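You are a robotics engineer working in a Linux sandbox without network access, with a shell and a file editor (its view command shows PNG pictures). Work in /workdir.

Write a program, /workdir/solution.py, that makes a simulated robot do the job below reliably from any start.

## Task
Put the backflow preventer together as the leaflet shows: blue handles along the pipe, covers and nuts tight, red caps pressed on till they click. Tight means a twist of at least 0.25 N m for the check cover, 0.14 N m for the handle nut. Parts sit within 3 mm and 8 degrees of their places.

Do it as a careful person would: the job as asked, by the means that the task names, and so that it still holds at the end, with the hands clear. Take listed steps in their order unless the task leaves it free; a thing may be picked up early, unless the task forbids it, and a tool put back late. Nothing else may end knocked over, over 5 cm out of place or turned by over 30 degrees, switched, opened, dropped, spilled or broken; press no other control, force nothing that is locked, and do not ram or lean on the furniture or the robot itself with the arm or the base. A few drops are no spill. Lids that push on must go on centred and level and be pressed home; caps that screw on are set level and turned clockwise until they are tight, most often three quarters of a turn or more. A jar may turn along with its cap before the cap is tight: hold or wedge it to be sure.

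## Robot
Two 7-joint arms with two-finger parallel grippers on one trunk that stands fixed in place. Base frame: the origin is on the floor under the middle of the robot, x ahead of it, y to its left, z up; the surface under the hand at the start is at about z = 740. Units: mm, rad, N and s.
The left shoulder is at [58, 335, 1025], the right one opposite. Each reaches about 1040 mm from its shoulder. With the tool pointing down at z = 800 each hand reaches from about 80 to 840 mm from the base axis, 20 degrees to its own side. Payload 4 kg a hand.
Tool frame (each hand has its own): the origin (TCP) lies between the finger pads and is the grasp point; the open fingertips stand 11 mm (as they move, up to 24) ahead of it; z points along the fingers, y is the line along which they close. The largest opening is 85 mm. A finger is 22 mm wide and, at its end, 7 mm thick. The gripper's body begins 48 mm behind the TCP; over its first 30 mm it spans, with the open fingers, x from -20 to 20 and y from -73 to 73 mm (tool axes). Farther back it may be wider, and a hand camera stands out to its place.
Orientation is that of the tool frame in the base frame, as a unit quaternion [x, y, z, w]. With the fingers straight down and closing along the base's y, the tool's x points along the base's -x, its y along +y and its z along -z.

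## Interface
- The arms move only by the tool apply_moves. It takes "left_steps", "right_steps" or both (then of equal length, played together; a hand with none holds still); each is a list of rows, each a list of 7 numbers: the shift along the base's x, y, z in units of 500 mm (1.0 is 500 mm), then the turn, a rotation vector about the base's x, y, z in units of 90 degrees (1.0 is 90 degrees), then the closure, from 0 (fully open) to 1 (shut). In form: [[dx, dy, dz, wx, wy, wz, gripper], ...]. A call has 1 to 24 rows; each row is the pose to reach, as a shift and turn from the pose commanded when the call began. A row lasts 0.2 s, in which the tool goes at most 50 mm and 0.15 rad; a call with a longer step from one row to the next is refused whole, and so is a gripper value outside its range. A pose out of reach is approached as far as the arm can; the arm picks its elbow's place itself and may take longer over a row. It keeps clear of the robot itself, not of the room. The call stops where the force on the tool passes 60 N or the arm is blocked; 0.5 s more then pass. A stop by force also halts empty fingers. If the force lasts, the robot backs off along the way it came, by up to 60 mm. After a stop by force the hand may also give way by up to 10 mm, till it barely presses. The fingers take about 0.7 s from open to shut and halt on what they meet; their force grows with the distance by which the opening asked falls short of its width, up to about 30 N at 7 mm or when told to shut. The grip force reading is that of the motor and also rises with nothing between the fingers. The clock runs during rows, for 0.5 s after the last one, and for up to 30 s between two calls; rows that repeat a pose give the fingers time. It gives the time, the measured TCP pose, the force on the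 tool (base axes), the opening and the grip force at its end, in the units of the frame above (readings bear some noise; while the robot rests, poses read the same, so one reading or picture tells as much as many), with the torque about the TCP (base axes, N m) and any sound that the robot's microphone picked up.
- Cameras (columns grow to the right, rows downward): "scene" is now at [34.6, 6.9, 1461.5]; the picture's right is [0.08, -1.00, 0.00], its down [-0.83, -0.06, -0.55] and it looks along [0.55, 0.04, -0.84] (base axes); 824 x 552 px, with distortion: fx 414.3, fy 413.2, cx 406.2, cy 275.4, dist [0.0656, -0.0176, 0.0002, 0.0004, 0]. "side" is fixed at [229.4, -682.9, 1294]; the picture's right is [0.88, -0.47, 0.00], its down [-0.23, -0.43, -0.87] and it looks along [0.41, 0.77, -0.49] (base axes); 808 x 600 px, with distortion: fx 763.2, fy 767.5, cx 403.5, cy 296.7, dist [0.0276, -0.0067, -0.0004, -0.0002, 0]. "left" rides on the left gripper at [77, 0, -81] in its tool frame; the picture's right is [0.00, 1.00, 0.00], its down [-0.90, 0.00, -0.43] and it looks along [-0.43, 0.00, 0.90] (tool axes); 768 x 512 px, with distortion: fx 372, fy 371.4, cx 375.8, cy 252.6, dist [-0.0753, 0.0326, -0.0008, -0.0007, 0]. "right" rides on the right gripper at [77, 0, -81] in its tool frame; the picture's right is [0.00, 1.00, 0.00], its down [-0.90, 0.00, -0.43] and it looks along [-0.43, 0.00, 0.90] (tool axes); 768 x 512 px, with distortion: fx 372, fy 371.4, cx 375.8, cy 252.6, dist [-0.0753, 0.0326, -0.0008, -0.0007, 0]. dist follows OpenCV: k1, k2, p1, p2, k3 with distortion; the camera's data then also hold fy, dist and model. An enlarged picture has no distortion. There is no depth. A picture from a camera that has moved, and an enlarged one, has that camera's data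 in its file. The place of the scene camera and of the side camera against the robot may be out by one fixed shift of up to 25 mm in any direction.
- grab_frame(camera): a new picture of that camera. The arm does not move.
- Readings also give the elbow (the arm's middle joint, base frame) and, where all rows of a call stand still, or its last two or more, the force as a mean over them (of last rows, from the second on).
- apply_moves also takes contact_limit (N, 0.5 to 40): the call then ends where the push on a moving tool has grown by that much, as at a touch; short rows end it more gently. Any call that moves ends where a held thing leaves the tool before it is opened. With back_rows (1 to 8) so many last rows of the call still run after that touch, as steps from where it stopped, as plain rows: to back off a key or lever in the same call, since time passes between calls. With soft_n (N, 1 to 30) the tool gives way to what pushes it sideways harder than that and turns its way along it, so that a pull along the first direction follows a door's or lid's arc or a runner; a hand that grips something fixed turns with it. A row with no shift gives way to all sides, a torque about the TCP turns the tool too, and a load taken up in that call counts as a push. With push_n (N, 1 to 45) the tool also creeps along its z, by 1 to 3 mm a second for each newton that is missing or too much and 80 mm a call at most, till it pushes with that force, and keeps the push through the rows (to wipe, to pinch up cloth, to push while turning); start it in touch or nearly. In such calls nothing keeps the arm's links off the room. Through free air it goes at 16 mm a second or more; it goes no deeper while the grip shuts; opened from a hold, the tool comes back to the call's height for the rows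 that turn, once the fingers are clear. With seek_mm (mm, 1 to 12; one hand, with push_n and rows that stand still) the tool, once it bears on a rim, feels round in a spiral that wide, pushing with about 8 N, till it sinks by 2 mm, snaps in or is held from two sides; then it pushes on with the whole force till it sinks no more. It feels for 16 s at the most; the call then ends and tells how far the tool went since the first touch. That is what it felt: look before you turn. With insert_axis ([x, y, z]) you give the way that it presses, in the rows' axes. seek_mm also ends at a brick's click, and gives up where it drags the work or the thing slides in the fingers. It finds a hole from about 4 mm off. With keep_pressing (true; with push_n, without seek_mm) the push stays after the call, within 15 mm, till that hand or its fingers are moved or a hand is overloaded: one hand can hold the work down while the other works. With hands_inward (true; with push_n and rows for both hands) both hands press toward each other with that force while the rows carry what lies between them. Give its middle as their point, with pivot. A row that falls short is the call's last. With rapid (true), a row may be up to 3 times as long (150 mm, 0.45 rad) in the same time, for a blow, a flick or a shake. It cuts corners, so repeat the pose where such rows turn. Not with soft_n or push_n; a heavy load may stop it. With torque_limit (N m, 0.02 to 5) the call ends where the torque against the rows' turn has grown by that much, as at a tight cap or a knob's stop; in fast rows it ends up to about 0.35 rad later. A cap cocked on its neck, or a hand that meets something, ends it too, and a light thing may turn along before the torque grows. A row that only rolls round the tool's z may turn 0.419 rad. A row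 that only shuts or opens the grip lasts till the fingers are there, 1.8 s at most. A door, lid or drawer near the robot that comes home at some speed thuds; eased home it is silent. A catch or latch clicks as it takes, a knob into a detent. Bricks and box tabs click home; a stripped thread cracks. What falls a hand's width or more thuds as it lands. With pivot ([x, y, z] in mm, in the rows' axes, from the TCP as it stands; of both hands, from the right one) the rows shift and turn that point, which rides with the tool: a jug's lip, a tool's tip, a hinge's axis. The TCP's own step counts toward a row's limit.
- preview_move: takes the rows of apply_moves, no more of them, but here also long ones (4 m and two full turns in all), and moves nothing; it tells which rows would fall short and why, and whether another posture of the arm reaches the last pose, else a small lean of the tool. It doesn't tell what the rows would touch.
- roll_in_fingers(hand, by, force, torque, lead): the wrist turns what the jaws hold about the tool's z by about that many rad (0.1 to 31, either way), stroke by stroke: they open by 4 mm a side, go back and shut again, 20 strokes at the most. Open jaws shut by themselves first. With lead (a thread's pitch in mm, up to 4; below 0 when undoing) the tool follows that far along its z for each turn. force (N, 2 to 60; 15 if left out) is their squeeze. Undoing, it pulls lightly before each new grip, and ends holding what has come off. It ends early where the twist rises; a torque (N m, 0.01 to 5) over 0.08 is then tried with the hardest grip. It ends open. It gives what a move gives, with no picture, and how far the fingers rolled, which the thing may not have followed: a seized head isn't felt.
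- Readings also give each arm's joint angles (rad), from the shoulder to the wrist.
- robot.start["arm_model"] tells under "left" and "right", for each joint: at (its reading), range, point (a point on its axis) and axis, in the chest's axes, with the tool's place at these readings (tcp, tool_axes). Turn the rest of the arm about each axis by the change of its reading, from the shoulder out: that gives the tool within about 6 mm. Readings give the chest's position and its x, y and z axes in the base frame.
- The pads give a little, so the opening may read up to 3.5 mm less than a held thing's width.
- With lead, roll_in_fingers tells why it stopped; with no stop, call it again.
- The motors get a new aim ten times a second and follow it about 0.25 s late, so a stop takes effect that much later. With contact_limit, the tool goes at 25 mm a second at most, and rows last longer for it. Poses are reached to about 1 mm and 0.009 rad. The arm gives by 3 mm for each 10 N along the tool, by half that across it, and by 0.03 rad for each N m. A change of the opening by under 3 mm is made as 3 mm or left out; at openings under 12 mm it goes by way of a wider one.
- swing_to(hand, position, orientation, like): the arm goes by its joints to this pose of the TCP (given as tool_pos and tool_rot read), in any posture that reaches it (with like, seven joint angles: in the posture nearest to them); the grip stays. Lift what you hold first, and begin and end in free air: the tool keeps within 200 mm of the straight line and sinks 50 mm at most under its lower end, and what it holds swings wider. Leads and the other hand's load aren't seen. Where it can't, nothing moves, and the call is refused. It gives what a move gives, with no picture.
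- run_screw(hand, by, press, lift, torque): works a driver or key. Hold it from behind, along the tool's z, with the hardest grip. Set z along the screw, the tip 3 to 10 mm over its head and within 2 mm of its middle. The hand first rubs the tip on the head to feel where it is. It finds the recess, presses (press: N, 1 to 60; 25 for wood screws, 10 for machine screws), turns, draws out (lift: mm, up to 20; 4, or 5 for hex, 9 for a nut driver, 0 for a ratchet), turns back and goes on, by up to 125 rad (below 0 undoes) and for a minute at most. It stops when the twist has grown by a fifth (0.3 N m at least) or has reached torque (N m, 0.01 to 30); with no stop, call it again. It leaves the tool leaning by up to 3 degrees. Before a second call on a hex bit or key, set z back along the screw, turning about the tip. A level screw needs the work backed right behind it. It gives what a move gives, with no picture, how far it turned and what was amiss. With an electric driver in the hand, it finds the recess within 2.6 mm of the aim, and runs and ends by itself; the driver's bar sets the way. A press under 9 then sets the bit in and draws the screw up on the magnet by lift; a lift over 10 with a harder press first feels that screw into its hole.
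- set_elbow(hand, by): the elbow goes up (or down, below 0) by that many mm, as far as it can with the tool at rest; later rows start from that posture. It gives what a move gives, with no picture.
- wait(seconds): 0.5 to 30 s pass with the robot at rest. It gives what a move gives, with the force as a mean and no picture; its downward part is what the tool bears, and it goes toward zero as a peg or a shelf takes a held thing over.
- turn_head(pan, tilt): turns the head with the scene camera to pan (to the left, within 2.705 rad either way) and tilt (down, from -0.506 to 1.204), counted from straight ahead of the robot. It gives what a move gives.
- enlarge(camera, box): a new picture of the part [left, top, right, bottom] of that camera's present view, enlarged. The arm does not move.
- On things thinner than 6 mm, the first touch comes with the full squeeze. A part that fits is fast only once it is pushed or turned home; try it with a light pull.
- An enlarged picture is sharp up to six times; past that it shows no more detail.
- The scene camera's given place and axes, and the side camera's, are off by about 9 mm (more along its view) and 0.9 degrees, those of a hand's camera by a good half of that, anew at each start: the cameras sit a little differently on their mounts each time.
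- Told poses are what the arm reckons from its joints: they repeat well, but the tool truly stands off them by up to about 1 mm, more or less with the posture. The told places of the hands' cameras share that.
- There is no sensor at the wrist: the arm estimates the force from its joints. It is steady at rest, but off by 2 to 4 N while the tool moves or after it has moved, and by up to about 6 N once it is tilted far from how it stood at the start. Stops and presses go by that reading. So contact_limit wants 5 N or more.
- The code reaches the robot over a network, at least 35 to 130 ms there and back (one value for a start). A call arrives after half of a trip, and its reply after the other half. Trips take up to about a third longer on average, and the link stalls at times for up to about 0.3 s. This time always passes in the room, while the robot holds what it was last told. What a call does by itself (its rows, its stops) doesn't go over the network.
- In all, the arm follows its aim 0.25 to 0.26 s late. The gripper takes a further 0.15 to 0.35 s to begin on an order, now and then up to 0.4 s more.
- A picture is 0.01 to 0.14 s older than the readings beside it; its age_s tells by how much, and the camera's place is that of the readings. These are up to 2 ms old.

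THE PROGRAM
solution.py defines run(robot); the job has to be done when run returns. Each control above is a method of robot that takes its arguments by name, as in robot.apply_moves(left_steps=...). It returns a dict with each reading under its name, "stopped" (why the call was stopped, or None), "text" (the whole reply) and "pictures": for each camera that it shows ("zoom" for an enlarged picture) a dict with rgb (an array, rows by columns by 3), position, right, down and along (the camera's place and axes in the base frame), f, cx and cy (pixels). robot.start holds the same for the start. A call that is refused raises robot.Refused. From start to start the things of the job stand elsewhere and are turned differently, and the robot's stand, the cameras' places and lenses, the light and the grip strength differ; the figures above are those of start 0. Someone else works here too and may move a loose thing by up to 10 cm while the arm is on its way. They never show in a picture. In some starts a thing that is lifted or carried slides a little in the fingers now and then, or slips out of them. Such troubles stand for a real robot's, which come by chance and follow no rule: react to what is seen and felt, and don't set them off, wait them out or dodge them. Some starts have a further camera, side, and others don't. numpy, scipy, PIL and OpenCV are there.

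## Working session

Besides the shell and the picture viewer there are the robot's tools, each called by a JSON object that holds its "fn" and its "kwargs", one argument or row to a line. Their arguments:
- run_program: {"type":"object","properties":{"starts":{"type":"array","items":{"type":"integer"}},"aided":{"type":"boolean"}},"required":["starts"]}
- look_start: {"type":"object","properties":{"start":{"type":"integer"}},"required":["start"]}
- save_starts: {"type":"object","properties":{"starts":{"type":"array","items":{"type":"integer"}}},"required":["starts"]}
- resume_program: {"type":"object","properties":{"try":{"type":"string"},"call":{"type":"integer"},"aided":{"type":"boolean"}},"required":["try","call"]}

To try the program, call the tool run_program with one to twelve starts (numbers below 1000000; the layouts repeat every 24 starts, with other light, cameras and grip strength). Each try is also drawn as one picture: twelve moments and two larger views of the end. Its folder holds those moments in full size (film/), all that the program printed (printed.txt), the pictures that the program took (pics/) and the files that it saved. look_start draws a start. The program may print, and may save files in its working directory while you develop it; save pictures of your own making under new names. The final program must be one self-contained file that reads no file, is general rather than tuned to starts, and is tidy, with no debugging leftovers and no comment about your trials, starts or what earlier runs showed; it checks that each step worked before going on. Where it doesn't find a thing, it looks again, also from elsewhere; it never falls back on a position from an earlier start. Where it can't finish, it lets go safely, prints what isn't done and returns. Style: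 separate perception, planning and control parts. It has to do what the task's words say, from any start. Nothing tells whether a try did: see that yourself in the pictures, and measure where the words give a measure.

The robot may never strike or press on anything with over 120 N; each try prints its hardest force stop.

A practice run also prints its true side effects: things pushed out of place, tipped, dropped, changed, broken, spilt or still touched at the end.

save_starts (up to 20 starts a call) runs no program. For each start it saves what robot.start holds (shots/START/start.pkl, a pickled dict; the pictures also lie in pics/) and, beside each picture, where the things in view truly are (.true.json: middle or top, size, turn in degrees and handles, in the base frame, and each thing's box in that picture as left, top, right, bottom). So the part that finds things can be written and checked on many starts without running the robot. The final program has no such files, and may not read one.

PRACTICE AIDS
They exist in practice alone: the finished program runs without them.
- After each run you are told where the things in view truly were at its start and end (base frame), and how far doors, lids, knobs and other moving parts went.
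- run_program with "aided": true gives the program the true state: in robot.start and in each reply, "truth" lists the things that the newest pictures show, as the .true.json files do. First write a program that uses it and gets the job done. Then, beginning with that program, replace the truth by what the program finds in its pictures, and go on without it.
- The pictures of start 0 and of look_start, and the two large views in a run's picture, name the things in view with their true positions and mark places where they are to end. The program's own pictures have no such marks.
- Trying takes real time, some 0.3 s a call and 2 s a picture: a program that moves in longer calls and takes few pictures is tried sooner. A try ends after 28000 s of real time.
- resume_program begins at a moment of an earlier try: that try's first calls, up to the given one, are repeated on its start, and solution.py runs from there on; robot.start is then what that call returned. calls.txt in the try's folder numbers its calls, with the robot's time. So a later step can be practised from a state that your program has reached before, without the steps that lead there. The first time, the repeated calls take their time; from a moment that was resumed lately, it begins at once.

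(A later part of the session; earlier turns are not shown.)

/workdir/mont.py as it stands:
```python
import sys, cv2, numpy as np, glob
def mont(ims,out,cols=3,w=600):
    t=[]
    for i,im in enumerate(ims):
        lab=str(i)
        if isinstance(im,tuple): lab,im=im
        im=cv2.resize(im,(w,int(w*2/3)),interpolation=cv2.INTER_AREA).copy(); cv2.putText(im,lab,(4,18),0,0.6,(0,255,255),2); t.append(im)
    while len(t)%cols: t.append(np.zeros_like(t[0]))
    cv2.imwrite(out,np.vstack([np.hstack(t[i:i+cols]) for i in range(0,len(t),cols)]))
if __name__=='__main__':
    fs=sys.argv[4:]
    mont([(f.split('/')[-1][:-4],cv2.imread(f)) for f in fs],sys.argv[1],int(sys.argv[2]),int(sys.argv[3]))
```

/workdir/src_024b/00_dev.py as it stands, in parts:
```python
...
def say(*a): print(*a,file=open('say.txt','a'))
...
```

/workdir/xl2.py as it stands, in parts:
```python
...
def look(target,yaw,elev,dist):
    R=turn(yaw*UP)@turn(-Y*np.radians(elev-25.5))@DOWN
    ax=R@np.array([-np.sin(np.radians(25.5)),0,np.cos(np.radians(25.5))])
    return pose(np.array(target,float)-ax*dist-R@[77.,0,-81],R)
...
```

```bash
cd /workdir && cat rs.py dv.py show.py t_place.py
```

```text
"""restore a scene from a log"""
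from dv import *
start=pickle.load(open('shots/0/start.pkl','rb'))
reaches=[Reach(start['arm_model'][s],np.array(start['chest position'])) for s in ('left','right')]
def scene_at(L,n):
    f=[f for l in L if l['n']<=n for f in l.get('fits',[]) if 'ground' in f][-1]
    sc=Scene(); sc.body=f['body']; h,b=f['ground']; sc.ground=Ground(np.float32(h),None,b); sc.loose=[Part(KINDS[k],p) for k,p in f['loose']]
    return sc
def last_fit(L,n,what='inspect'):
    f=[f for l in L if l['n']<=n for f in l.get('fits',[]) if f.get('what')==what][-1]; return Part(KINDS[f['kind']],f['pose'])
def groundim(sc):
    t=sc.terrain().heights; im=cv2.applyColorMap(np.uint8(255*rise(t,730,900)),cv2.COLORMAP_JET); im[~sc.ground.bare&(t<=TABLE)]=(90,90,90); return np.ascontiguousarray(im[::-1,::-1])
"""development helpers (new core)"""
import pickle, sys, glob, json, time, os
os.environ['OPENBLAS_NUM_THREADS']='1'
import numpy as np, cv2
from mont import mont
for f in sorted(glob.glob('/workdir/src/[1-9]*.py')): exec(compile(open(f).read(),f,'exec'))
np.set_printoptions(precision=2, suppress=True, linewidth=170)
def logview(l,mount=None):
    st,h=l['state'],l['cam']; pic=dict(l['pic'])
    if mount is None: mount=l.get('mount',CAMERA_MOUNT)
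    if pic['rgb'].ndim<3: pic['rgb']=np.ascontiguousarray(cv2.imdecode(pic['rgb'],1)[...,::-1])
    return View(pic,pose(st[h+'_tool_pos'],Rotation.from_quat(st[h+'_tool_rot']).as_matrix()),mount,st[h+'_opening'])
def draw(view,items,scale=1,spacing=5,crop=False):
    im=cv2.resize(view.rgb[...,::-1],None,fx=scale,fy=scale,interpolation=cv2.INTER_CUBIC)
    for k,(shape,T) in enumerate(items):
        e,s=shape.outline(apply(inverse(T),view.pose[:3,3]),spacing/view.focal[0]/scale)
        P=apply(T,shape.on_edges(e,s)[0]); P=P[apply(inverse(view.pose),P)[:,2]>5]
        for u in (view.project(P)+.5)*scale-.5:
            if abs(u).max()<5000: cv2.circle(im,tuple(int(round(v*16)) for v in u),10,[(0,255,0),(255,0,255),(0,255,255),(255,255,0)][k%4],-1,cv2.LINE_AA,4)
    if crop:
        c=view.project(apply(items[0][1],items[0][0].vertices))*scale; lo,hi=c.min(0),c.max(0); m=(lo+hi)/2; r=max((hi-lo)[1],(hi-lo)[0]/1.5)*.58*crop
        im=cv2.warpAffine(im,np.array([[1,0,-m[0]+1.5*r],[0,1,-m[1]+r]])*(150/r),(450,300),flags=cv2.INTER_CUBIC)
    return im
def load(f): return pickle.load(open(f'/workdir/runs/{f}/log.pkl','rb'))
_tint={}
def logview(l,mount=None,tint=None):
    st,h=l['state'],l['cam']; pic=dict(l['pic'])
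    if mount is None: mount=l.get('mount',CAMERA_MOUNT)
    if pic['rgb'].ndim<3: pic['rgb']=np.ascontiguousarray(cv2.imdecode(pic['rgb'],1)[...,::-1])
    if tint is None: tint=l['tint'] if 'tint' in l else table_tint(pic['rgb'])
    return View(pic,pose(st[h+'_tool_pos'],Rotation.from_quat(st[h+'_tool_rot']).as_matrix()),mount,tint,st[h+'_opening'])
KINDS={k.name:k for k in LEAFLET}
def mapim(m,lo=0,hi=1): return cv2.cvtColor(np.uint8(255*rise(np.float32(m),lo,hi))[::-1,::-1],cv2.COLOR_GRAY2BGR)
"""show RUN n1 n2 ... : logged pictures (by call number) with their fits"""
from dv import *
def picture(l,size=(480,320),raw=False):
    v=logview(l); items=[]
    for f in l.get('fits',[]):
        if 'kind' in f and not raw: items.append((BODY if f['kind']=='body' else KINDS[f['kind']].shape,f['pose']))
    im=cv2.resize(draw(v,items[-2:],1,7),size,interpolation=cv2.INTER_AREA)
    cv2.putText(im,'%d %s'%(l['n'],l['tag']),(4,16),0,.5,(255,255,255),2); cv2.putText(im,'%d %s'%(l['n'],l['tag']),(4,16),0,.5,(0,0,0),1); return im
if __name__=='__main__':
    L=load(sys.argv[1]); ims=[]
    for a in sys.argv[2:]:
        raw=a.endswith('r'); a=a.rstrip('r')
        lo,hi=(a.split('-')*2)[:2] if '-' in a else (a,a)
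        ims+=[picture(l,raw=raw) for l in L if int(lo)<=l['n']<=int(hi)]
    ims+=[ims[0]*0]*(-len(ims)%3)
    cv2.imwrite('tmp/a.png',np.vstack([np.hstack(ims[k:k+3]) for k in range(0,len(ims),3)]))
from rs import *
res={}
order=[SEAT,POPPET,SPRING,GASKET,COVER]
for run in sys.argv[1:]:
    L=load(run); body=None; fitted={}
    for l in L:
        for f in l.get('fits',[]):
            if f.get('what')=='body': body=f['pose']
            if f.get('what')=='place' and body is not None and l['box'] is not None:
                k=KINDS[f['kind']]; p=Part(k,f['pose']); place=min(k.places,key=lambda q:length(apply(body,(*q,0))[:2]-p.middle[:2]))
                if (k,place) in fitted or not sits_home(p,body,place): continue
                v=[logview(l)]
                def test(kind,pos):
                    hid=[(BODY,body)]+[(kk.shape,body@pose((*pp,kk.home))) for kk,pp in fitted if (kk,pp)!=(kind,place)]
                    q=fit_at_place(kind,body@pose((*place,kind.home)),v,hid); c=colour_share(q,v,hid)
                    if kind is SPRING: c=fit_wire(q.pose,v,play_about(-q.pose[:3,:3]@SPRING.middle,np.eye(3),[.7,.7,1],[.03]*3)).match
                    res.setdefault((kind.name,pos),[]).append((q.match,c))
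                test(k,1); fitted[k,place]=1
                nxt={SEAT:[POPPET],POPPET:[SPRING],SPRING:[GASKET],GASKET:[COVER],HANDLE:[NUT]}.get(k,[])
                for kk in nxt: test(kk,0)
for key in sorted(res):
    a=np.array(res[key]); o=np.argsort(a[:,1]); o=o[:7] if key[1] else o[::-1][:7]
    print(key,len(a),'match %.2f..%.2f'%(a[:,0].min(),a[:,0].max()),' '.join('%.2f/%.2f'%tuple(a[i]) for i in o),'med %.2f'%np.median(a[:,1]))
```

```bash
cd /workdir && sed -i 's/^                    if kind is SPRING: c=fit_wire.*$//' t_place.py && time python3 t_place.py 026_start48 026_start56 026_start67 026_start55 026_start66 024_start33 024_start39 024_start46 023_start26 023_start29
```

```text
('cap', 1) 30 match 0.66..0.88 0.82/0.62 0.74/0.83 0.81/0.83 0.75/0.87 0.74/0.89 0.79/0.90 0.81/0.92 med 0.97
('cover', 0) 20 match 0.13..0.22 0.20/0.34 0.22/0.29 0.17/0.23 0.22/0.23 0.17/0.19 0.16/0.19 0.15/0.18 med 0.17
('cover', 1) 20 match 0.72..0.81 0.77/0.51 0.78/0.51 0.77/0.56 0.79/0.67 0.77/0.68 0.75/0.72 0.74/0.73 med 0.74
('gasket', 0) 20 match 0.00..0.00 0.00/0.01 0.00/0.01 0.00/0.01 0.00/0.01 0.00/0.00 0.00/0.00 0.00/0.00 med 0.00
('gasket', 1) 20 match 0.00..0.76 0.00/0.00 0.68/0.23 0.73/0.66 0.60/0.78 0.66/0.79 0.72/0.80 0.71/0.83 med 0.86
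('handle', 1) 19 match 0.67..0.79 0.72/0.37 0.77/0.81 0.75/0.87 0.75/0.87 0.71/0.89 0.71/0.90 0.79/0.90 med 0.91
('nut', 0) 19 match 0.14..0.37 0.37/0.15 0.34/0.14 0.29/0.14 0.30/0.14 0.30/0.13 0.26/0.13 0.33/0.13 med 0.11
('nut', 1) 19 match 0.70..0.90 0.84/0.40 0.70/0.56 0.80/0.58 0.83/0.62 0.85/0.62 0.81/0.63 0.90/0.64 med 0.66
('poppet', 0) 20 match 0.00..0.00 0.00/0.00 0.00/0.00 0.00/0.00 0.00/0.00 0.00/0.00 0.00/0.00 0.00/0.00 med 0.00
('poppet', 1) 20 match 0.59..0.88 0.65/0.58 0.71/0.70 0.74/0.72 0.72/0.72 0.59/0.74 0.76/0.74 0.68/0.74 med 0.75
('seat', 1) 20 match 0.72..0.86 0.80/0.28 0.80/0.29 0.80/0.30 0.80/0.30 0.84/0.32 0.73/0.39 0.81/0.39 med 0.45
('spring', 0) 20 match 0.00..0.21 0.12/0.24 0.21/0.12 0.15/0.11 0.14/0.10 0.12/0.09 0.11/0.08 0.08/0.08 med 0.06
('spring', 1) 20 match 0.19..0.73 0.19/0.15 0.66/0.36 0.68/0.37 0.52/0.43 0.68/0.43 0.48/0.44 0.52/0.45 med 0.49
real	0m13.943s
user	0m13.369s
sys	0m0.405s
```

```bash
cd /workdir && for r in 026_start66 024_start42 026_start52; do echo "## $r"; awk '/===== gasket/{p=1} /===== cover/{p=0} p' runs/$r/say.txt | cut -c1-250 | head -48; done
```

```text
## 026_start66
===== gasket left (-42, 0) [617. 271. 760.] 577.2 real 699
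  .336 582.6  right_s=23 [406.8, -417.6, 993.5] F[1.0, 2.0, 3.3] T-0.14 o60.5/0.0 q[-0.1, 1.1, 0.4]
  .337 584.0  right_s=4 [399.9, -450.3, 1000.0] F[1.8, 0.0, 2.6] T-0.03 o60.5/0.0 q[-0.0, 1.1, 0.3]
  .338 587.0  left_st=12 [604.8, 274.6, 858.5] F[1.6, 0.9, 0.8] T0.28 o39.5/0.0 q[0.0, 1.0, 0.3]
  .340 592.2  left_st=23 [612.8, 278.1, 858.5] F[2.1, 1.1, -0.9] T0.17 o39.5/0.1 q[0.5, 1.0, -1.6]
inspect gasket [616.05 271.23 761.35] moved [-0.87  0.55  0.88] foot 759.4 tilt 0.0 match 0.66 out 0.72
plan () w 8.8 cost 27.9 lean 36 -> (-42, 0) cost 8.1 drop 0.0 lean 36
  .342 597.9  left_st=23 [595.2, 234.5, 827.8] F[3.4, 0.2, 1.6] T0.21 o14.8/0.0 q[0.4, 0.7, -0.3]
  .343 599.2  left_st=4 [595.2, 235.0, 791.6] F[2.2, -1.1, 1.1] T0.37 o14.8/0.0 q[0.4, 0.7, -0.4]
last look match 0.54 all 0.62 [ 0.    0.04 -0.16]
  .345 600.5  left_st=3 [595.4, 234.8, 794.7] F[0.9, 0.2, 2.3] T0.22 o14.8/0.1 q[0.4, 0.7, -0.3]
  .346 602.3  contact=6.0 left_st=6 [600.1, 243.6, 780.2] F[3.1, -0.5, 1.7] T0.39 o14.8/0.1 q[0.4, 0.7, -0.3]
  .347 604.8  contact=5 left_st=10 [600.0, 243.2, 776.9] F[1.2, -0.2, 2.9] T0.24 o14.8/0.3 q[0.4, 0.7, -0.3] stopped in row 10 (left hand): TOUCH
  .348 606.1  left_st=2 [601.0, 243.8, 779.1] F[2.6, 1.9, 5.5] T0.1 o7.6/28.7 q[0.4, 0.7, -0.4]
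  .349 608.7  contact=15 left_st=10 [600.3, 242.8, 802.1] F[1.8, 0.4, 1.3] T0.21 o7.6/28.1 q[0.4, 0.7, -0.3]
load gasket shift [ 0.77 -0.07  0.38] turn [-2.   0.  -0.4] match 0.43
  .351 610.1  left_st=12 [591.4, 189.7, 862.5] F[1.7, 0.6, 1.1] T0.09 o2.5/0.0 q[0.4, 0.8, -0.3] stopped in row 4 (left hand): the held thing left the tool; the commanded pose is now the measured one
SETBACK gasket Missing stopped in row 4 (left hand): the held thing left the tool; the commanded pose is now the measured one
  .352 611.7  left_st=2 [591.3, 190.1, 862.5] F[1.2, 0.3, 2.6] T0.06 o10.4/0.1 q[0.4, 0.8, -0.3]
  .353 613.5  left_st=6 [581.1, 175.2, 887.1] F[2.9, 0.7, 0.7] T0.07 o10.4/0.0 q[0.4, 0.9, -0.3]
  .354 616.0  left_st=10 [439.5, 169.7, 1010.6] F[1.9, 0.7, -1.5] T0.33 o0.0/23.6 q[0.3, 1.1, -0.4]
  .356 618.1  left_st=7 [580.1, 170.3, 1009.7] F[0.6, 1.9, 1.0] T0.18 o0.0/23.0 q[0.3, 0.9, -0.3]
  .358 620.1  left_st=7 [720.3, 169.5, 1009.9] F[1.7, -0.6, -0.4] T0.38 o0.0/24.2 q[0.3, 0.8, -0.2]
  .360 622.8  left_st=10 [719.8, 439.5, 1010.2] F[1.4, 2.0, -0.4] T0.16 o0.0/23.5 q[0.2, 0.8, 0.4]
  .362 624.9  left_st=7 [579.7, 439.7, 1009.7] F[1.1, 1.4, 2.1] T0.19 o0.0/23.6 q[0.2, 0.8, 0.4]
  .364 626.9  left_st=7 [439.8, 439.9, 1010.0] F[1.8, 0.2, -1.5] T0.18 o0.0/23.3 q[0.2, 1.1, 0.4]
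  .366 628.4  left_st=4 [400.3, 469.9, 1000.0] F[0.4, 0.6, 0.4] T0.01 o0.0/23.4 q[0.2, 1.1, 0.5]
  .367 631.6  right_s=13 [439.4, -89.6, 1010.1] F[1.2, 0.7, 1.2] T-0.05 o0.0/25.3 q[-0.3, 1.2, -0.7]
  .369 633.6  right_s=7 [580.4, -89.9, 1009.6] F[1.4, 1.6, 1.1] T-0.07 o0.0/25.7 q[-0.2, 1.0, -0.7]
  .371 635.7  right_s=7 [720.7, -90.4, 1009.9] F[1.9, 0.4, 3.8] T0.02 o0.0/25.6 q[-0.2, 0.9, -0.6]
  .373 638.6  right_s=11 [720.0, -370.3, 1010.0] F[1.2, 2.7, 3.5] T-0.19 o0.0/25.3 q[-0.3, 0.8, -0.1]
  .375 640.6  right_s=7 [579.9, -370.4, 1010.4] F[1.8, -0.9, 0.8] T0.04 o0.0/26.1 q[-0.4, 0.8, -0.0]
  .377 642.7  right_s=7 [439.6, -369.8, 1010.5] F[1.8, -0.8, 2.8] T-0.11 o0.0/26.0 q[-0.4, 1.1, 0.0]
survey body [558.35  92.43 739.96] -167.8081777997619 0.6461475225854512
stock cover[619. 480. 764.] t17 r0.77; cover[ 616. -275.  768.] t0 r0.55; handle[ 616. -350.  755.] t0 r0.85; handle[742. 496. 743.] t0 r0.80; gasket[ 616. -200.  758.] t0 r0.57; gasket[611. 260. 757.] t21 r0.53; nut[ 681. -350.  766.] t0 r0.57; nut[
slide [0. 0. 0.]
  .379 653.4  right_s=5 [399.7, -449.6, 999.9] F[-1.5, -1.1, 1.0] T0.04 o0.0/26.1 q[-0.3, 1.1, 0.3]
  .380 657.0  left_st=15 [589.8, 109.1, 925.5] F[1.7, 1.6, -0.3] T0.11 o0.0/23.2 q[-0.0, 1.2, 0.3]
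  .382 662.3  left_st=23 [597.8, 110.0, 926.3] F[0.8, 1.0, 1.3] T0.16 o0.0/23.6 q[0.5, 1.1, -1.7]
inspect gasket [599.74 101.73 824.01] moved [ 0.36  0.34 -4.  ] foot 822.0 tilt 0.0 match 0.00 out 0.00
  .384 667.9  left_st=23 [594.6, 103.3, 926.0] F[0.8, 1.8, 0.6] T0.31 o0.0/23.6 q[-0.1, 1.0, 0.5]
  .385 671.9  left_st=17 [591.2, 98.6, 926.1] F[0.7, 0.0, 1.3] T0.06 o0.0/23.8 q[-0.5, 1.1, 2.0]
inspect gasket [599.21 101.43 823.7 ] moved [-0.18  0.04 -4.31] foot 821.7 tilt 0.0 match 0.00 out 0.00
  at place gasket [ 0.14  0.01 -1.36] tilt 0.6 yaw -0 match 0.58 HOME
  at place gasket [ 0.16 -0.08 -1.31] tilt 0.0 yaw 165 match 0.00 no
===== gasket right (42, 0) [ 616. -200.  758.] 671.9 real 808
  .387 677.6  left_st=23 [403.8, 462.0, 998.4] F[2.1, 1.5, 0.4] T0.2 o0.0/24.1 q[0.1, 1.1, 0.5]
  .388 678.8  left_st=3 [399.4, 469.8, 999.8] F[0.8, 1.8, 1.7] T0.25 o0.0/23.2 q[0.1, 1.1, 0.4]
## 024_start42
===== gasket left (-42, 0) [616. 270. 760.] 647.1 real 975
  .376 651.7  right_s=19 [399.9, -450.5, 999.6] F[1.9, 2.1, -0.3] T0.0 o60.5/0.1 q[-0.5, 1.1, 0.2]
  .377 654.6  left_st=12 [604.0, 274.1, 857.6] F[0.7, -0.6, 2.3] T-0.08 o40.3/0.1 q[-0.6, 1.1, -0.1]
  .379 659.9  left_st=23 [611.3, 276.9, 858.7] F[2.3, -0.5, -0.4] T-0.2 o40.3/0.1 q[-0.1, 0.8, -2.0]
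inspect gasket [615.31 270.78 762.05] moved [-0.32  1.15  2.02] foot 760.1 tilt 0.0 match 0.67 out 0.73
plan () w 8.8 cost 17.5 lean 36 -> (-42, 0) cost 8.2 drop 0.0 lean 36
  .381 665.5  left_st=22 [615.2, 313.0, 792.4] F[2.3, -2.4, 0.8] T-0.25 o14.4/0.1 q[-0.9, 1.0, 0.1]
last look match 0.66 all 0.66 [ 0.22  0.17 -0.15]
  .383 666.8  left_st=3 [615.1, 312.9, 795.7] F[1.2, -2.4, -0.9] T-0.26 o14.4/0.0 q[-0.9, 1.0, 0.1]
  .384 668.5  contact=6.0 left_st=6 [614.9, 302.2, 780.7] F[2.1, -1.8, 0.2] T-0.07 o14.4/0.1 q[-0.9, 0.9, 0.1]
  .385 671.1  contact=5 left_st=10 [614.9, 302.6, 776.6] F[1.7, -1.3, 4.0] T-0.11 o14.9/1.1 q[-0.9, 0.9, 0.1]
  .386 672.5  left_st=2 [615.3, 300.8, 778.7] F[0.2, -2.9, 6.2] T-0.15 o7.9/17.5 q[-0.9, 0.9, 0.1]
  .387 673.9  contact=15 left_st=10 [615.0, 302.3, 788.3] F[1.0, -2.2, -1.1] T-0.23 o1.9/0.0 q[-0.9, 0.9, 0.1] stopped in row 6 (left hand): the held thing left the tool; the commanded pose is now the measured one
SETBACK gasket Missing the gasket is not in the hand
  .388 675.2  left_st=2 [615.0, 302.2, 788.4] F[0.7, -2.2, -1.3] T-0.21 o9.6/0.0 q[-0.9, 0.9, 0.1]
  .389 677.0  left_st=6 [614.3, 319.6, 812.5] F[0.6, -1.8, -1.3] T-0.27 o10.1/0.0 q[-0.9, 1.0, 0.1]
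  .390 679.8  left_st=11 [419.7, 230.0, 1010.0] F[1.6, -0.2, 0.5] T-0.2 o0.0/27.9 q[-0.9, 1.1, -0.5]
  .392 681.9  left_st=7 [560.3, 229.5, 1009.9] F[1.5, -0.5, 1.1] T-0.1 o0.0/27.0 q[-0.8, 0.9, -0.6]
  .394 683.9  left_st=7 [720.4, 230.1, 1009.6] F[1.0, -0.3, -0.4] T-0.1 o0.0/26.8 q[-0.7, 0.9, -0.6]
  .396 686.6  left_st=10 [720.2, 499.8, 1009.8] F[2.2, -1.0, -0.4] T-0.03 o0.0/27.4 q[-0.8, 0.9, -0.1]
  .398 688.7  left_st=7 [559.7, 499.4, 1010.2] F[2.7, -1.5, 0.1] T0.03 o0.0/27.4 q[-0.9, 0.9, 0.0]
  .400 690.7  left_st=7 [419.9, 500.2, 1009.7] F[2.1, 0.4, 0.4] T-0.06 o0.0/27.1 q[-1.0, 1.1, 0.2]
  .402 692.2  left_st=4 [399.8, 470.3, 1000.4] F[1.4, 0.5, 0.4] T-0.07 o0.0/27.3 q[-1.0, 1.2, 0.1]
  .403 695.8  right_s=15 [419.9, -29.7, 1009.5] F[1.9, 2.1, -0.2] T-0.04 o0.0/25.4 q[-0.7, 1.2, -1.0]
  .405 697.9  right_s=7 [560.3, -29.8, 1009.8] F[1.3, 0.9, -0.1] T0.08 o0.0/25.0 q[-0.6, 1.1, -1.0]
  .407 699.9  right_s=7 [720.2, -30.4, 1010.5] F[1.6, 1.7, -0.7] T-0.09 o0.0/25.3 q[-0.5, 1.1, -0.8]
  .409 702.8  right_s=11 [719.9, -310.4, 1010.0] F[0.4, -0.1, -1.9] T-0.09 o0.0/25.4 q[-0.6, 0.8, -0.4]
  .411 704.9  right_s=7 [560.0, -310.2, 1009.5] F[2.7, 1.6, 0.9] T-0.03 o0.0/25.5 q[-0.8, 0.8, -0.4]
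  .413 706.9  right_s=7 [419.7, -309.9, 1009.7] F[1.8, 1.6, -1.4] T-0.07 o0.0/25.7 q[-0.8, 1.1, -0.2]
survey body [558.94  92.37 740.02] -167.9802712122702 0.6403902617921708
stock cover[618. 481. 764.] t16 r0.78; cover[ 616. -275.  768.] t0 r0.63; handle[ 615. -350.  755.] t0 r0.88; handle[741. 495. 743.] t0 r0.79; gasket[ 615. -200.  759.] t0 r0.59; gasket[617. 267. 761.] t10 r0.57; nut[ 681. -350.  760.] t0 r0.55; nut[
slide [0. 0. 0.]
===== gasket left (-42, 0) [617. 267. 761.] 706.9 real 1060
  .415 717.7  right_s=7 [399.9, -450.0, 1000.1] F[2.9, 0.2, -0.5] T-0.05 o0.0/25.7 q[-0.7, 1.2, 0.2]
  .416 720.7  left_st=12 [604.2, 267.6, 858.7] F[2.2, 0.2, 1.1] T-0.01 o40.1/0.0 q[-0.7, 1.1, -0.5]
  .418 726.0  left_st=23 [610.1, 261.7, 859.4] F[2.4, -0.6, -0.2] T-0.02 o40.1/0.0 q[-1.1, 1.2, 1.4]
inspect gasket [615.53 267.43 762.19] moved [-1.07 -0.02  0.83] foot 756.1 tilt 10.7 match 0.65 out 0.71
  .420 731.7  left_st=23 [611.3, 269.8, 859.9] F[0.9, 0.6, -0.2] T-0.18 o40.1/0.1 q[-0.7, 0.9, -0.8]
  .421 735.7  left_st=17 [612.3, 275.1, 859.7] F[1.7, 0.0, 0.1] T-0.07 o40.1/0.0 q[-0.3, 0.8, -2.1]
inspect gasket [615.51 267.54 762.08] moved [-1.1   0.09  0.71] foot 756.0 tilt 10.6 match 0.62 out 0.72
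SETBACK gasket Setback there is no way to take the gasket
  .423 737.6  left_st=2 [612.2, 275.1, 859.6] F[1.4, -0.1, 0.1] T-0.06 o48.0/0.0 q[-0.3, 0.8, -2.2]
  .424 739.4  left_st=6 [609.1, 280.3, 889.0] F[2.8, -1.9, -0.9] T-0.25 o48.0/0.1 q[-0.3, 0.9, -2.1]
===== gasket left (-42, 0) [616. 268. 762.] 739.4 real 1096
  .425 741.2  left_st=6 [617.7, 255.0, 859.9] F[1.5, 0.6, 1.1] T-0.13 o40.1/0.1 q[-0.3, 1.1, -2.1]
  .427 746.5  left_st=23 [622.3, 262.5, 860.1] F[-1.0, -0.6, -0.6] T-0.12 o40.1/0.1 q[-0.8, 1.5, 0.1]
inspect gasket [615.77 267.47 762.05] moved [ 0.26 -0.06 -0.03] foot 755.8 tilt 11.1 match 0.68 out 0.70
  .429 751.0  left_st=17 [608.4, 261.8, 860.9] F[1.0, 0.3, -0.3] T-0.14 o40.1/0.1 q[-1.1, 1.2, 1.5]
## 026_start52
===== gasket left (42, 0) [623. 402. 755.] 1314.5 real 1581
  .676 1326.1  right_s=7 [400.1, -450.4, 999.8] F[1.1, -0.7, 0.0] T-0.08 o0.0/25.7 q[-0.9, 1.2, 0.1] stops so far: 1, the hardest at 71 N
  .677 1328.7  left_st=10 [611.2, 405.8, 852.6] F[1.1, 0.0, -1.2] T0.11 o40.0/0.0 q[0.0, 1.0, 0.5] stops so far: 1, the hardest at 71 N
  .679 1334.1  left_st=23 [618.9, 409.9, 853.1] F[-0.6, -0.3, 0.1] T0.19 o40.0/0.0 q[0.5, 1.0, -1.4] stops so far: 1, the hardest at 71 N
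inspect gasket [621.48 401.7  759.42] moved [-1.45 -0.14  4.49] foot 749.0 tilt 22.5 match 0.60 out 0.63
  .681 1339.9  left_st=23 [617.5, 402.2, 853.2] F[0.8, -0.7, -1.1] T0.01 o40.0/0.0 q[-0.1, 0.8, 0.7] stops so far: 1, the hardest at 71 N
  .682 1343.9  left_st=17 [616.4, 396.0, 853.6] F[0.3, -0.7, -0.2] T0.08 o40.0/0.0 q[-0.4, 0.8, 2.0] stops so far: 1, the hardest at 71 N
inspect gasket [621.32 401.57 758.81] moved [-1.61 -0.27  3.88] foot 748.4 tilt 22.4 match 0.60 out 0.71
plan (0, 3.1, 5) w 45.2 cost 5.1 lean 22 -> (42, 0) cost 0.0 drop 0.0 lean 0
  .684 1350.0  left_st=23 [610.2, 404.0, 786.0] F[0.9, -0.9, 0.3] T-0.13 o54.7/0.1 q[-0.2, 0.2, 0.7] stops so far: 1, the hardest at 71 N
last look match 0.51 all 0.58 [ 0.18 -0.09 -0.05]
  .686 1351.4  left_st=3 [610.3, 404.0, 786.2] F[1.0, -0.9, 0.4] T-0.13 o54.7/0.1 q[-0.2, 0.2, 0.7] stops so far: 1, the hardest at 71 N
  .687 1353.2  contact=6.0 left_st=6 [615.2, 403.9, 775.9] F[0.6, 1.0, 1.0] T0.02 o54.7/0.1 q[-0.2, 0.2, 0.7] stops so far: 1, the hardest at 71 N
  .688 1354.6  left_st=2 [615.2, 403.9, 775.9] F[0.5, 0.7, 0.3] T0.1 o45.3/33.8 q[-0.2, 0.2, 0.7] stops so far: 1, the hardest at 71 N
  .689 1357.2  contact=15 left_st=10 [615.3, 404.0, 801.1] F[-0.6, -0.8, -0.4] T0.12 o21.6/10.7 q[-0.2, 0.3, 0.7] stops so far: 1, the hardest at 71 N
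  .691 1360.6  left_st=13 [630.1, 145.4, 878.1] F[1.2, -2.2, -0.6] T-0.14 o21.6/10.5 q[0.1, 1.2, 0.1] stops so far: 1, the hardest at 71 N
body [-0.29 -0.55 -1.71] [0.   0.02 0.37] z 738.20 match 0.64
  .693 1362.0  left_st=3 [629.4, 143.8, 873.1] F[1.7, -2.1, 0.2] T-0.09 o21.6/9.5 q[0.1, 1.2, 0.1] stops so far: 1, the hardest at 71 N
body [-0.14 -0.27  0.06] [-0.05 -0.05 -0.09] z 738.26 match 0.66
correct [-0.29  0.23 -0.49] [ 0.23 -0.04  0.24]
  .696 1363.6  left_st=3 [629.5, 143.9, 872.2] F[2.0, -2.0, 0.1] T-0.03 o21.6/10.5 q[0.1, 1.2, 0.1] stops so far: 1, the hardest at 71 N
  .697 1365.0  contact=6.0 left_st=14 [629.2, 144.8, 863.9] F[1.9, -2.4, -0.2] T0.16 o17.9/0.1 q[0.1, 1.1, 0.1] stops so far: 1, the hardest at 71 N stopped in row 5 (left hand): the held thing left the tool; the commanded pose is now the measured on
SETBACK gasket Missing the gasket has slipped from the hand
  .698 1366.2  left_st=2 [629.1, 144.8, 863.9] F[1.7, -2.2, -0.3] T0.13 o26.0/0.1 q[0.1, 1.1, 0.1] stops so far: 1, the hardest at 71 N
  .699 1368.0  left_st=6 [629.5, 145.0, 894.0] F[1.4, -0.6, 0.5] T-0.18 o26.0/0.1 q[0.1, 1.2, 0.1] stops so far: 1, the hardest at 71 N
  .700 1371.0  left_st=12 [409.4, 300.0, 1009.8] F[0.6, -0.7, -0.2] T0.0 o0.0/27.3 q[0.2, 1.1, -0.1] stops so far: 1, the hardest at 71 N
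  .702 1373.0  left_st=6 [535.3, 300.4, 1010.4] F[1.6, -0.3, 0.9] T0.19 o0.0/27.8 q[0.2, 0.8, -0.0] stops so far: 1, the hardest at 71 N
  .704 1375.2  left_st=7 [695.5, 300.3, 1010.3] F[0.9, 0.0, 0.8] T0.08 o0.0/27.5 q[0.2, 0.7, 0.0] stops so far: 1, the hardest at 71 N
  .706 1377.7  left_st=9 [695.1, 520.1, 1009.8] F[1.4, 0.1, -0.5] T0.06 o0.0/27.2 q[0.1, 0.8, 0.5] stops so far: 1, the hardest at 71 N
  .708 1379.9  left_st=7 [534.6, 519.7, 1010.1] F[0.7, -0.9, 0.4] T-0.03 o0.0/27.2 q[0.1, 0.9, 0.6] stops so far: 1, the hardest at 71 N
  .710 1381.8  left_st=6 [409.9, 520.1, 1009.9] F[1.1, -0.4, 0.7] T0.07 o0.0/27.6 q[0.2, 1.1, 0.6] stops so far: 1, the hardest at 71 N
  .712 1383.4  left_st=4 [400.1, 470.0, 1000.6] F[1.8, -1.1, 0.2] T-0.17 o0.0/27.8 q[0.1, 1.1, 0.4] stops so far: 1, the hardest at 71 N
  .713 1387.4  right_s=17 [410.1, 40.1, 1009.9] F[-0.2, -0.5, -2.2] T0.06 o0.0/25.5 q[-0.8, 1.4, -1.2] stops so far: 1, the hardest at 71 N
  .715 1389.4  right_s=6 [535.6, 40.0, 1010.0] F[-0.5, -1.0, -2.1] T0.04 o0.0/26.3 q[-0.7, 1.2, -1.2] stops so far: 1, the hardest at 71 N
  .717 1391.6  right_s=7 [694.8, 39.6, 1009.9] F[1.6, -0.4, -1.7] T0.0 o0.0/26.2 q[-0.7, 1.2, -1.0] stops so far: 1, the hardest at 71 N
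  .719 1394.5  right_s=11 [695.2, -240.0, 1010.6] F[-0.2, -0.1, -1.1] T-0.12 o0.0/25.8 q[-0.8, 0.9, -0.7] stops so far: 1, the hardest at 71 N
  .721 1396.7  right_s=7 [534.6, -239.9, 1010.0] F[0.3, 0.3, -0.9] T-0.06 o0.0/26.0 q[-0.9, 0.9, -0.7] stops so far: 1, the hardest at 71 N
  .723 1398.7  right_s=6 [409.5, -239.7, 1010.3] F[0.7, -1.1, -1.8] T0.13 o0.0/26.0 q[-1.1, 1.1, -0.6] stops so far: 1, the hardest at 71 N
survey body [588.4  136.   739.98] 11.92735760235877 0.6574835917038135
stock cover[648. 503. 766.] t0 r0.81; cover[ 598. -209.  768.] t0 r0.71; handle[ 682. -128.  754.] t0 r0.87; handle[676. 604. 747.] t96 r0.70; gasket[ 615. -100.  761.] t0 r0.57; spring[ 464. -142.  757.] t0 r0.70; spring[475. 319. 745.] t88 r0.45; n
slide [0. 0. 0.]
  .725 1410.5  right_s=9 [400.4, -450.3, 1000.0] F[-0.8, -0.1, -0.8] T0.11 o0.0/25.7 q[-1.0, 1.2, 0.0] stops so far: 1, the hardest at 71 N
  .726 1414.0  left_st=14 [619.7, 152.2, 925.6] F[0.7, -1.4, 0.5] T-0.05 o0.0/27.5 q[-0.1, 1.3, 0.3] stops so far: 1, the hardest at 71 N
  .728 1419.3  left_st=23 [627.8, 153.3, 926.3] F[0.5, -1.4, 0.2] T-0.11 o0.0/27.5 q[0.3, 1.2, -1.7] stops so far: 1, the hardest at 71 N
inspect gasket [626.44 135.87 825.86] moved [-3.06 -8.74 -2.17] foot 809.4 tilt 41.6 match 0.49 out 0.40
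  .730 1425.0  left_st=23 [624.6, 146.7, 926.5] F[1.2, -0.4, -0.1] T-0.06 o0.0/27.4 q[-0.2, 1.0, 0.6] stops so far: 1, the hardest at 71 N
  .731 1429.1  left_st=17 [621.0, 141.9, 926.0] F[1.3, -1.1, -0.4] T-0.05 o0.0/27.2 q[-0.5, 1.1, 2.0] stops so far: 1, the hardest at 71 N
inspect gasket [626.77 136.32 825.78] moved [-2.73 -8.29 -2.25] foot 809.1 tilt 42.5 match 0.45 out 0.43
```

```bash
cd /workdir && cat > t_gask.py <<'E'
import glob,re,sys
for f in sorted(glob.glob('runs/02[2-9]_*/say.txt')+glob.glob('runs/03*/say.txt')):
    t=open(f,errors='ignore').read()
    for blk in t.split('===== ')[1:]:
        if not blk.startswith('gasket') or 'w 8.8' not in blk: continue
        ls=blk.split('\n'); ins=[l for l in ls if l.startswith('inspect')]
        i=[k for k,l in enumerate(ls) if 'contact=5 ' in l]
        if not i: continue
        i=i[0]; pre=[l for l in ls[:i] if l.startswith('inspect')][-1]
        g=lambda l:re.search(r'\[([^\]]*)\] F\[([^\]]*)\] T\S* o(\S*)',l).groups()
        a,b,c,d=map(g,ls[i-1:i+3])
        foot=float(re.search(r'foot (\S*)',pre).group(1)); dz=re.search(r'last look.*\[(.*)\]',blk).group(1).split()[2]
        z=lambda a:float(a[0].split(',')[2])
        load=[re.sub(r' +',' ',l[12:]) for l in ls if l.startswith('load')]
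        sb=[l[15:60] for l in ls if l.startswith('SETBACK')]
        print(f[5:-8],blk[7:8],'foot %.1f%+.1f'%(foot,float(dz)),'z-foot %.1f %.1f %.1f'%(z(a)-foot,z(b)-foot,z(c)-foot),'T' if 'TOUCH' in ls[i] else '-','Fz',b[1].split(',')[2],c[1].split(',')[2],'o',c[2],d[2],load[0][:52] if load else '', sb[:1] or '')
E
python3 t_gask.py
```

```text
023_start25 l foot 760.5-0.1 z-foot 21.5 16.1 18.3 - Fz  2.7  5.6 o 8.0/17.4 5.5/23.9 shift [-5.87 -1.48 1.25] turn [ 9.55 -7.32 1.55] mat 
023_start25 r foot 760.2-0.2 z-foot 20.6 15.5 17.8 - Fz  3.9  6.3 o 7.5/27.0 7.5/26.7 shift [-0.05 -0.37 -0.24] turn [ 2.46 -0.61 0.1 ] ma 
023_start26 l foot 759.6-0.1 z-foot 20.5 16.5 18.8 - Fz  5.1  7.6 o 7.6/24.9 7.6/23.8 shift [ 0.52 -0.55 0.52] turn [-1.37 -0.13 0.25] mat 
023_start26 r foot 760.1-0.3 z-foot 20.5 16.0 18.3 - Fz  3.3  5.5 o 7.6/24.5 7.6/24.3 shift [ 0.31 -0.04 0.36] turn [-1.95 0.61 0.03] matc 
023_start29 l foot 759.3-0.4 z-foot 20.7 16.8 18.9 T Fz  -0.1  5.7 o 8.1/32.8 8.1/32.8 shift [ 0.17 -0.04 0.38] turn [ 2.58 0.33 -0.44] mat 
023_start29 r foot 758.9+0.1 z-foot 20.8 17.7 20.1 T Fz  0.4  2.1 o 7.5/36.3 7.5/37.3 shift [ 0.63 0.72 -0.49] turn [ 1.76 1.15 -0.93] mat 
024_start33 l foot 759.8-0.1 z-foot 19.8 16.1 18.5 - Fz  3.5  7.9 o 7.6/22.1 7.6/22.0 shift [ 0.89 -0.38 0.47] turn [-1.9 0.6 0.9] match 0 
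024_start33 r foot 760.0-0.3 z-foot 20.5 16.2 18.6 - Fz  3.4  8.3 o 7.9/37.4 7.9/37.6 shift [ 0.43 -0.18 -0.05] turn [-2.2 -1.3 1.6] match 
024_start39 l foot 760.0-0.2 z-foot 21.1 16.6 18.6 - Fz  4.7  7.5 o 7.6/19.2 7.6/18.9 shift [ 0.1 -0.98 0.05] turn [-1.4 1.1 -0.8] match 0 
024_start39 r foot 760.3-0.1 z-foot 20.5 16.6 19.1 - Fz  4.0  6.8 o 7.9/31.2 7.9/30.6 shift [ 0.33 -0.52 0.14] turn [-1.4 -0.4 1.4] match  
024_start42 l foot 760.1-0.1 z-foot 20.6 16.5 18.6 - Fz  4.0  6.2 o 7.9/17.5 1.9/0.0  ['Missing the gasket is not in the hand']
024_start46 r foot 759.6-0.1 z-foot 20.6 16.2 18.6 - Fz  4.7  6.2 o 7.6/35.4 7.6/35.2 shift [ 1.02 -0.89 0.33] turn [-1.6 -2.5 3.7] match  
024_start46 l foot 760.7-0.2 z-foot 20.9 16.1 18.5 - Fz  2.9  7.1 o 8.0/36.4 8.0/36.3 shift [ 0.68 0.59 -0.13] turn [ 2.1 -0.5 -1.4] match 
026_start48 l foot 760.7-0.4 z-foot 20.1 15.5 17.8 - Fz  2.6  7.8 o 7.6/21.7 7.6/21.0 shift [0.14 0.09 0.35] turn [-2. -0. -1.3] match 0.4 
026_start48 r foot 759.3+0.0 z-foot 20.6 17.2 19.6 - Fz  2.7  5.1 o 7.6/22.6 7.6/21.6 shift [1.01 0.82 0.17] turn [ 1.6 -0.8 -2.2] match 0 
026_start52 r foot 759.6-0.1 z-foot 21.0 16.5 19.1 - Fz  2.5  6.6 o 7.1/24.9 7.1/24.3 shift [ 0.97 0.28 -0.07] turn [ 2. -0.5 -1.8] match  
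026_start55 r foot 758.6-0.0 z-foot 20.7 17.9 20.2 T Fz  1.7  3.7 o 8.1/17.7 8.1/16.7 shift [ 0.8 -0.68 -0.06] turn [-1.5 0.9 0.3] match 0 
026_start55 l foot 759.4-0.2 z-foot 21.0 16.8 19.5 - Fz  4.1  5.9 o 8.1/25.2 8.1/25.3 shift [ 0.28 -0.93 -0.25] turn [ 0. -2.3 2.7] match  
026_start56 l foot 758.9-0.0 z-foot 20.6 16.9 19.2 - Fz  6.0  7.6 o 7.7/19.7 7.7/19.7 shift [0.5 0.67 0.52] turn [ 2.2 -0.3 -0.4] match 0. 
026_start56 l foot 758.9+0.1 z-foot 20.6 17.1 19.5 - Fz  5.3  7.1 o 8.0/19.0 8.0/19.2 shift [ 0.56 -0.17 0.22] turn [-2.2 -0.3 0.8] match  
026_start62 r foot 760.1-0.3 z-foot 20.3 16.2 18.2 - Fz  5.9  9.6 o 7.9/24.7 7.9/23.8 shift [ 0.56 -0.02 0.5 ] turn [-2.1 -0.7 1.8] match  
026_start64 r foot 759.5-0.2 z-foot 20.4 16.2 18.7 - Fz  3.6  5.6 o 8.0/20.3 8.0/20.3 shift [ 0.34 -0.88 0.34] turn [-1.9 -0.6 -0.1] match 
026_start64 l foot 760.0-0.2 z-foot 21.0 16.3 18.6 - Fz  3.6  5.8 o 8.0/23.0 7.7/23.5 shift [ 0.16 -0.54 0.5 ] turn [-2.3 1. -0.3] match 0 
026_start66 l foot 759.4-0.2 z-foot 20.8 17.5 19.7 T Fz  2.9  5.5 o 7.6/28.7 7.6/28.1 shift [ 0.77 -0.07 0.38] turn [-2. 0. -0.4] match 0. ['Missing stopped in row 4 (left hand): the hel']
026_start66 r foot 758.7-0.0 z-foot 20.3 18.2 20.2 T Fz  2.4  6.5 o 8.1/27.3 8.1/28.4 shift [0.39 0.69 0.05] turn [ 2. 0.5 -0.2] match 0.5 
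026_start67 l foot 759.6-0.1 z-foot 20.1 16.9 19.1 - Fz  2.8  4.6 o 7.7/31.2 7.7/30.6 shift [ 0.97 -0.33 0.31] turn [-1.3 -1.7 1.9] match  
026_start67 r foot 759.9-0.2 z-foot 21.2 15.9 18.5 - Fz  1.8  5.2 o 7.7/32.1 7.7/31.5 shift [ 0.8 0.06 -0.15] turn [ 2. -0.5 -1.6] match 0 
```

```bash
cd /workdir && python3 show.py 026_start66 339r 341r 344r 350r && cp tmp/a.png tmp/b.png && python3 show.py 024_start42 417r 419r 422r && python3 - <<'E'
import cv2,numpy as np
a=cv2.imread('/workdir/tmp/a.png');b=cv2.imread('/workdir/tmp/b.png')
cv2.imwrite('/workdir/tmp/a.png',np.vstack([b,a]))
E
```

```text
(no output)
```

View /workdir/tmp/a.png

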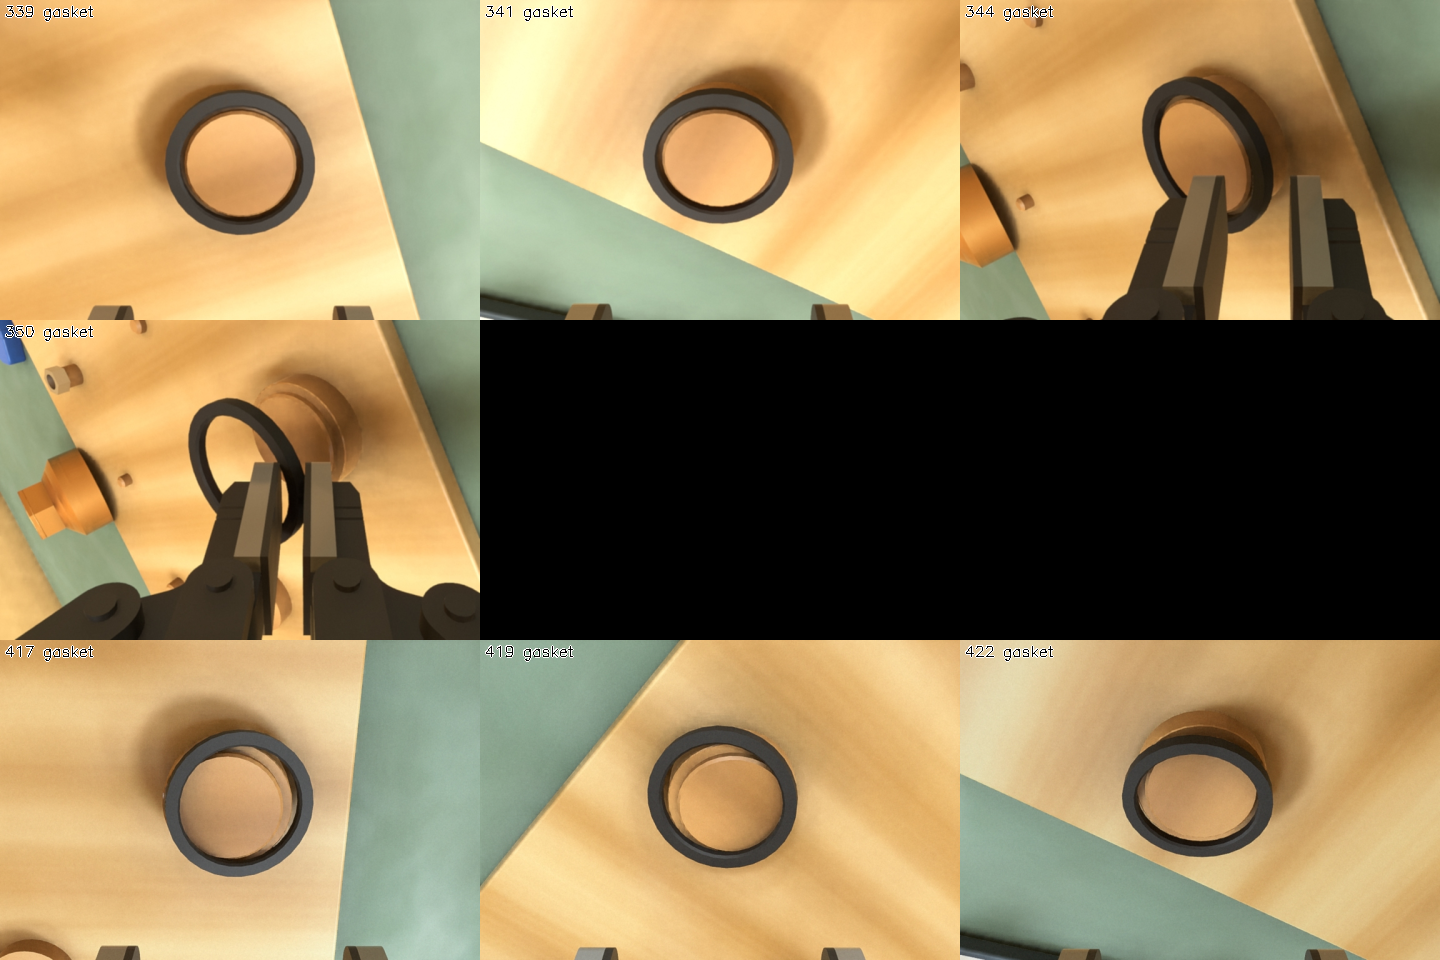

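```bash
cd /workdir && grep -l -i "gasket" e*.py xl*.py; for f in $(grep -l -i gasket runs/0[01]*/printed.txt runs/0[012]*/say.txt 2>/dev/null| head -30); do echo "$f $(grep -c -i gasket $f)"; done
```

```text
e10.py
e2.py
e6.py
e8.py
e9.py
xl3.py
runs/010_start18/say.txt 1
runs/010_start23/say.txt 1
runs/010_start9/say.txt 1
runs/012_start18/say.txt 1
runs/014_start18/say.txt 1
runs/014_start23/say.txt 1
runs/014_start3/say.txt 1
runs/014_start9/say.txt 1
runs/023_start25/say.txt 19
runs/023_start26/say.txt 18
runs/023_start29/say.txt 17
runs/024_start28/say.txt 34
runs/024_start31/say.txt 33
runs/024_start33/say.txt 17
runs/024_start39/say.txt 17
runs/024_start42/say.txt 66
runs/024_start46/say.txt 23
runs/026_start48/say.txt 17
runs/026_start52/say.txt 30
runs/026_start55/say.txt 19
runs/026_start56/say.txt 17
runs/026_start62/say.txt 26
runs/026_start64/say.txt 21
runs/026_start66/say.txt 18
runs/026_start67/say.txt 17
```

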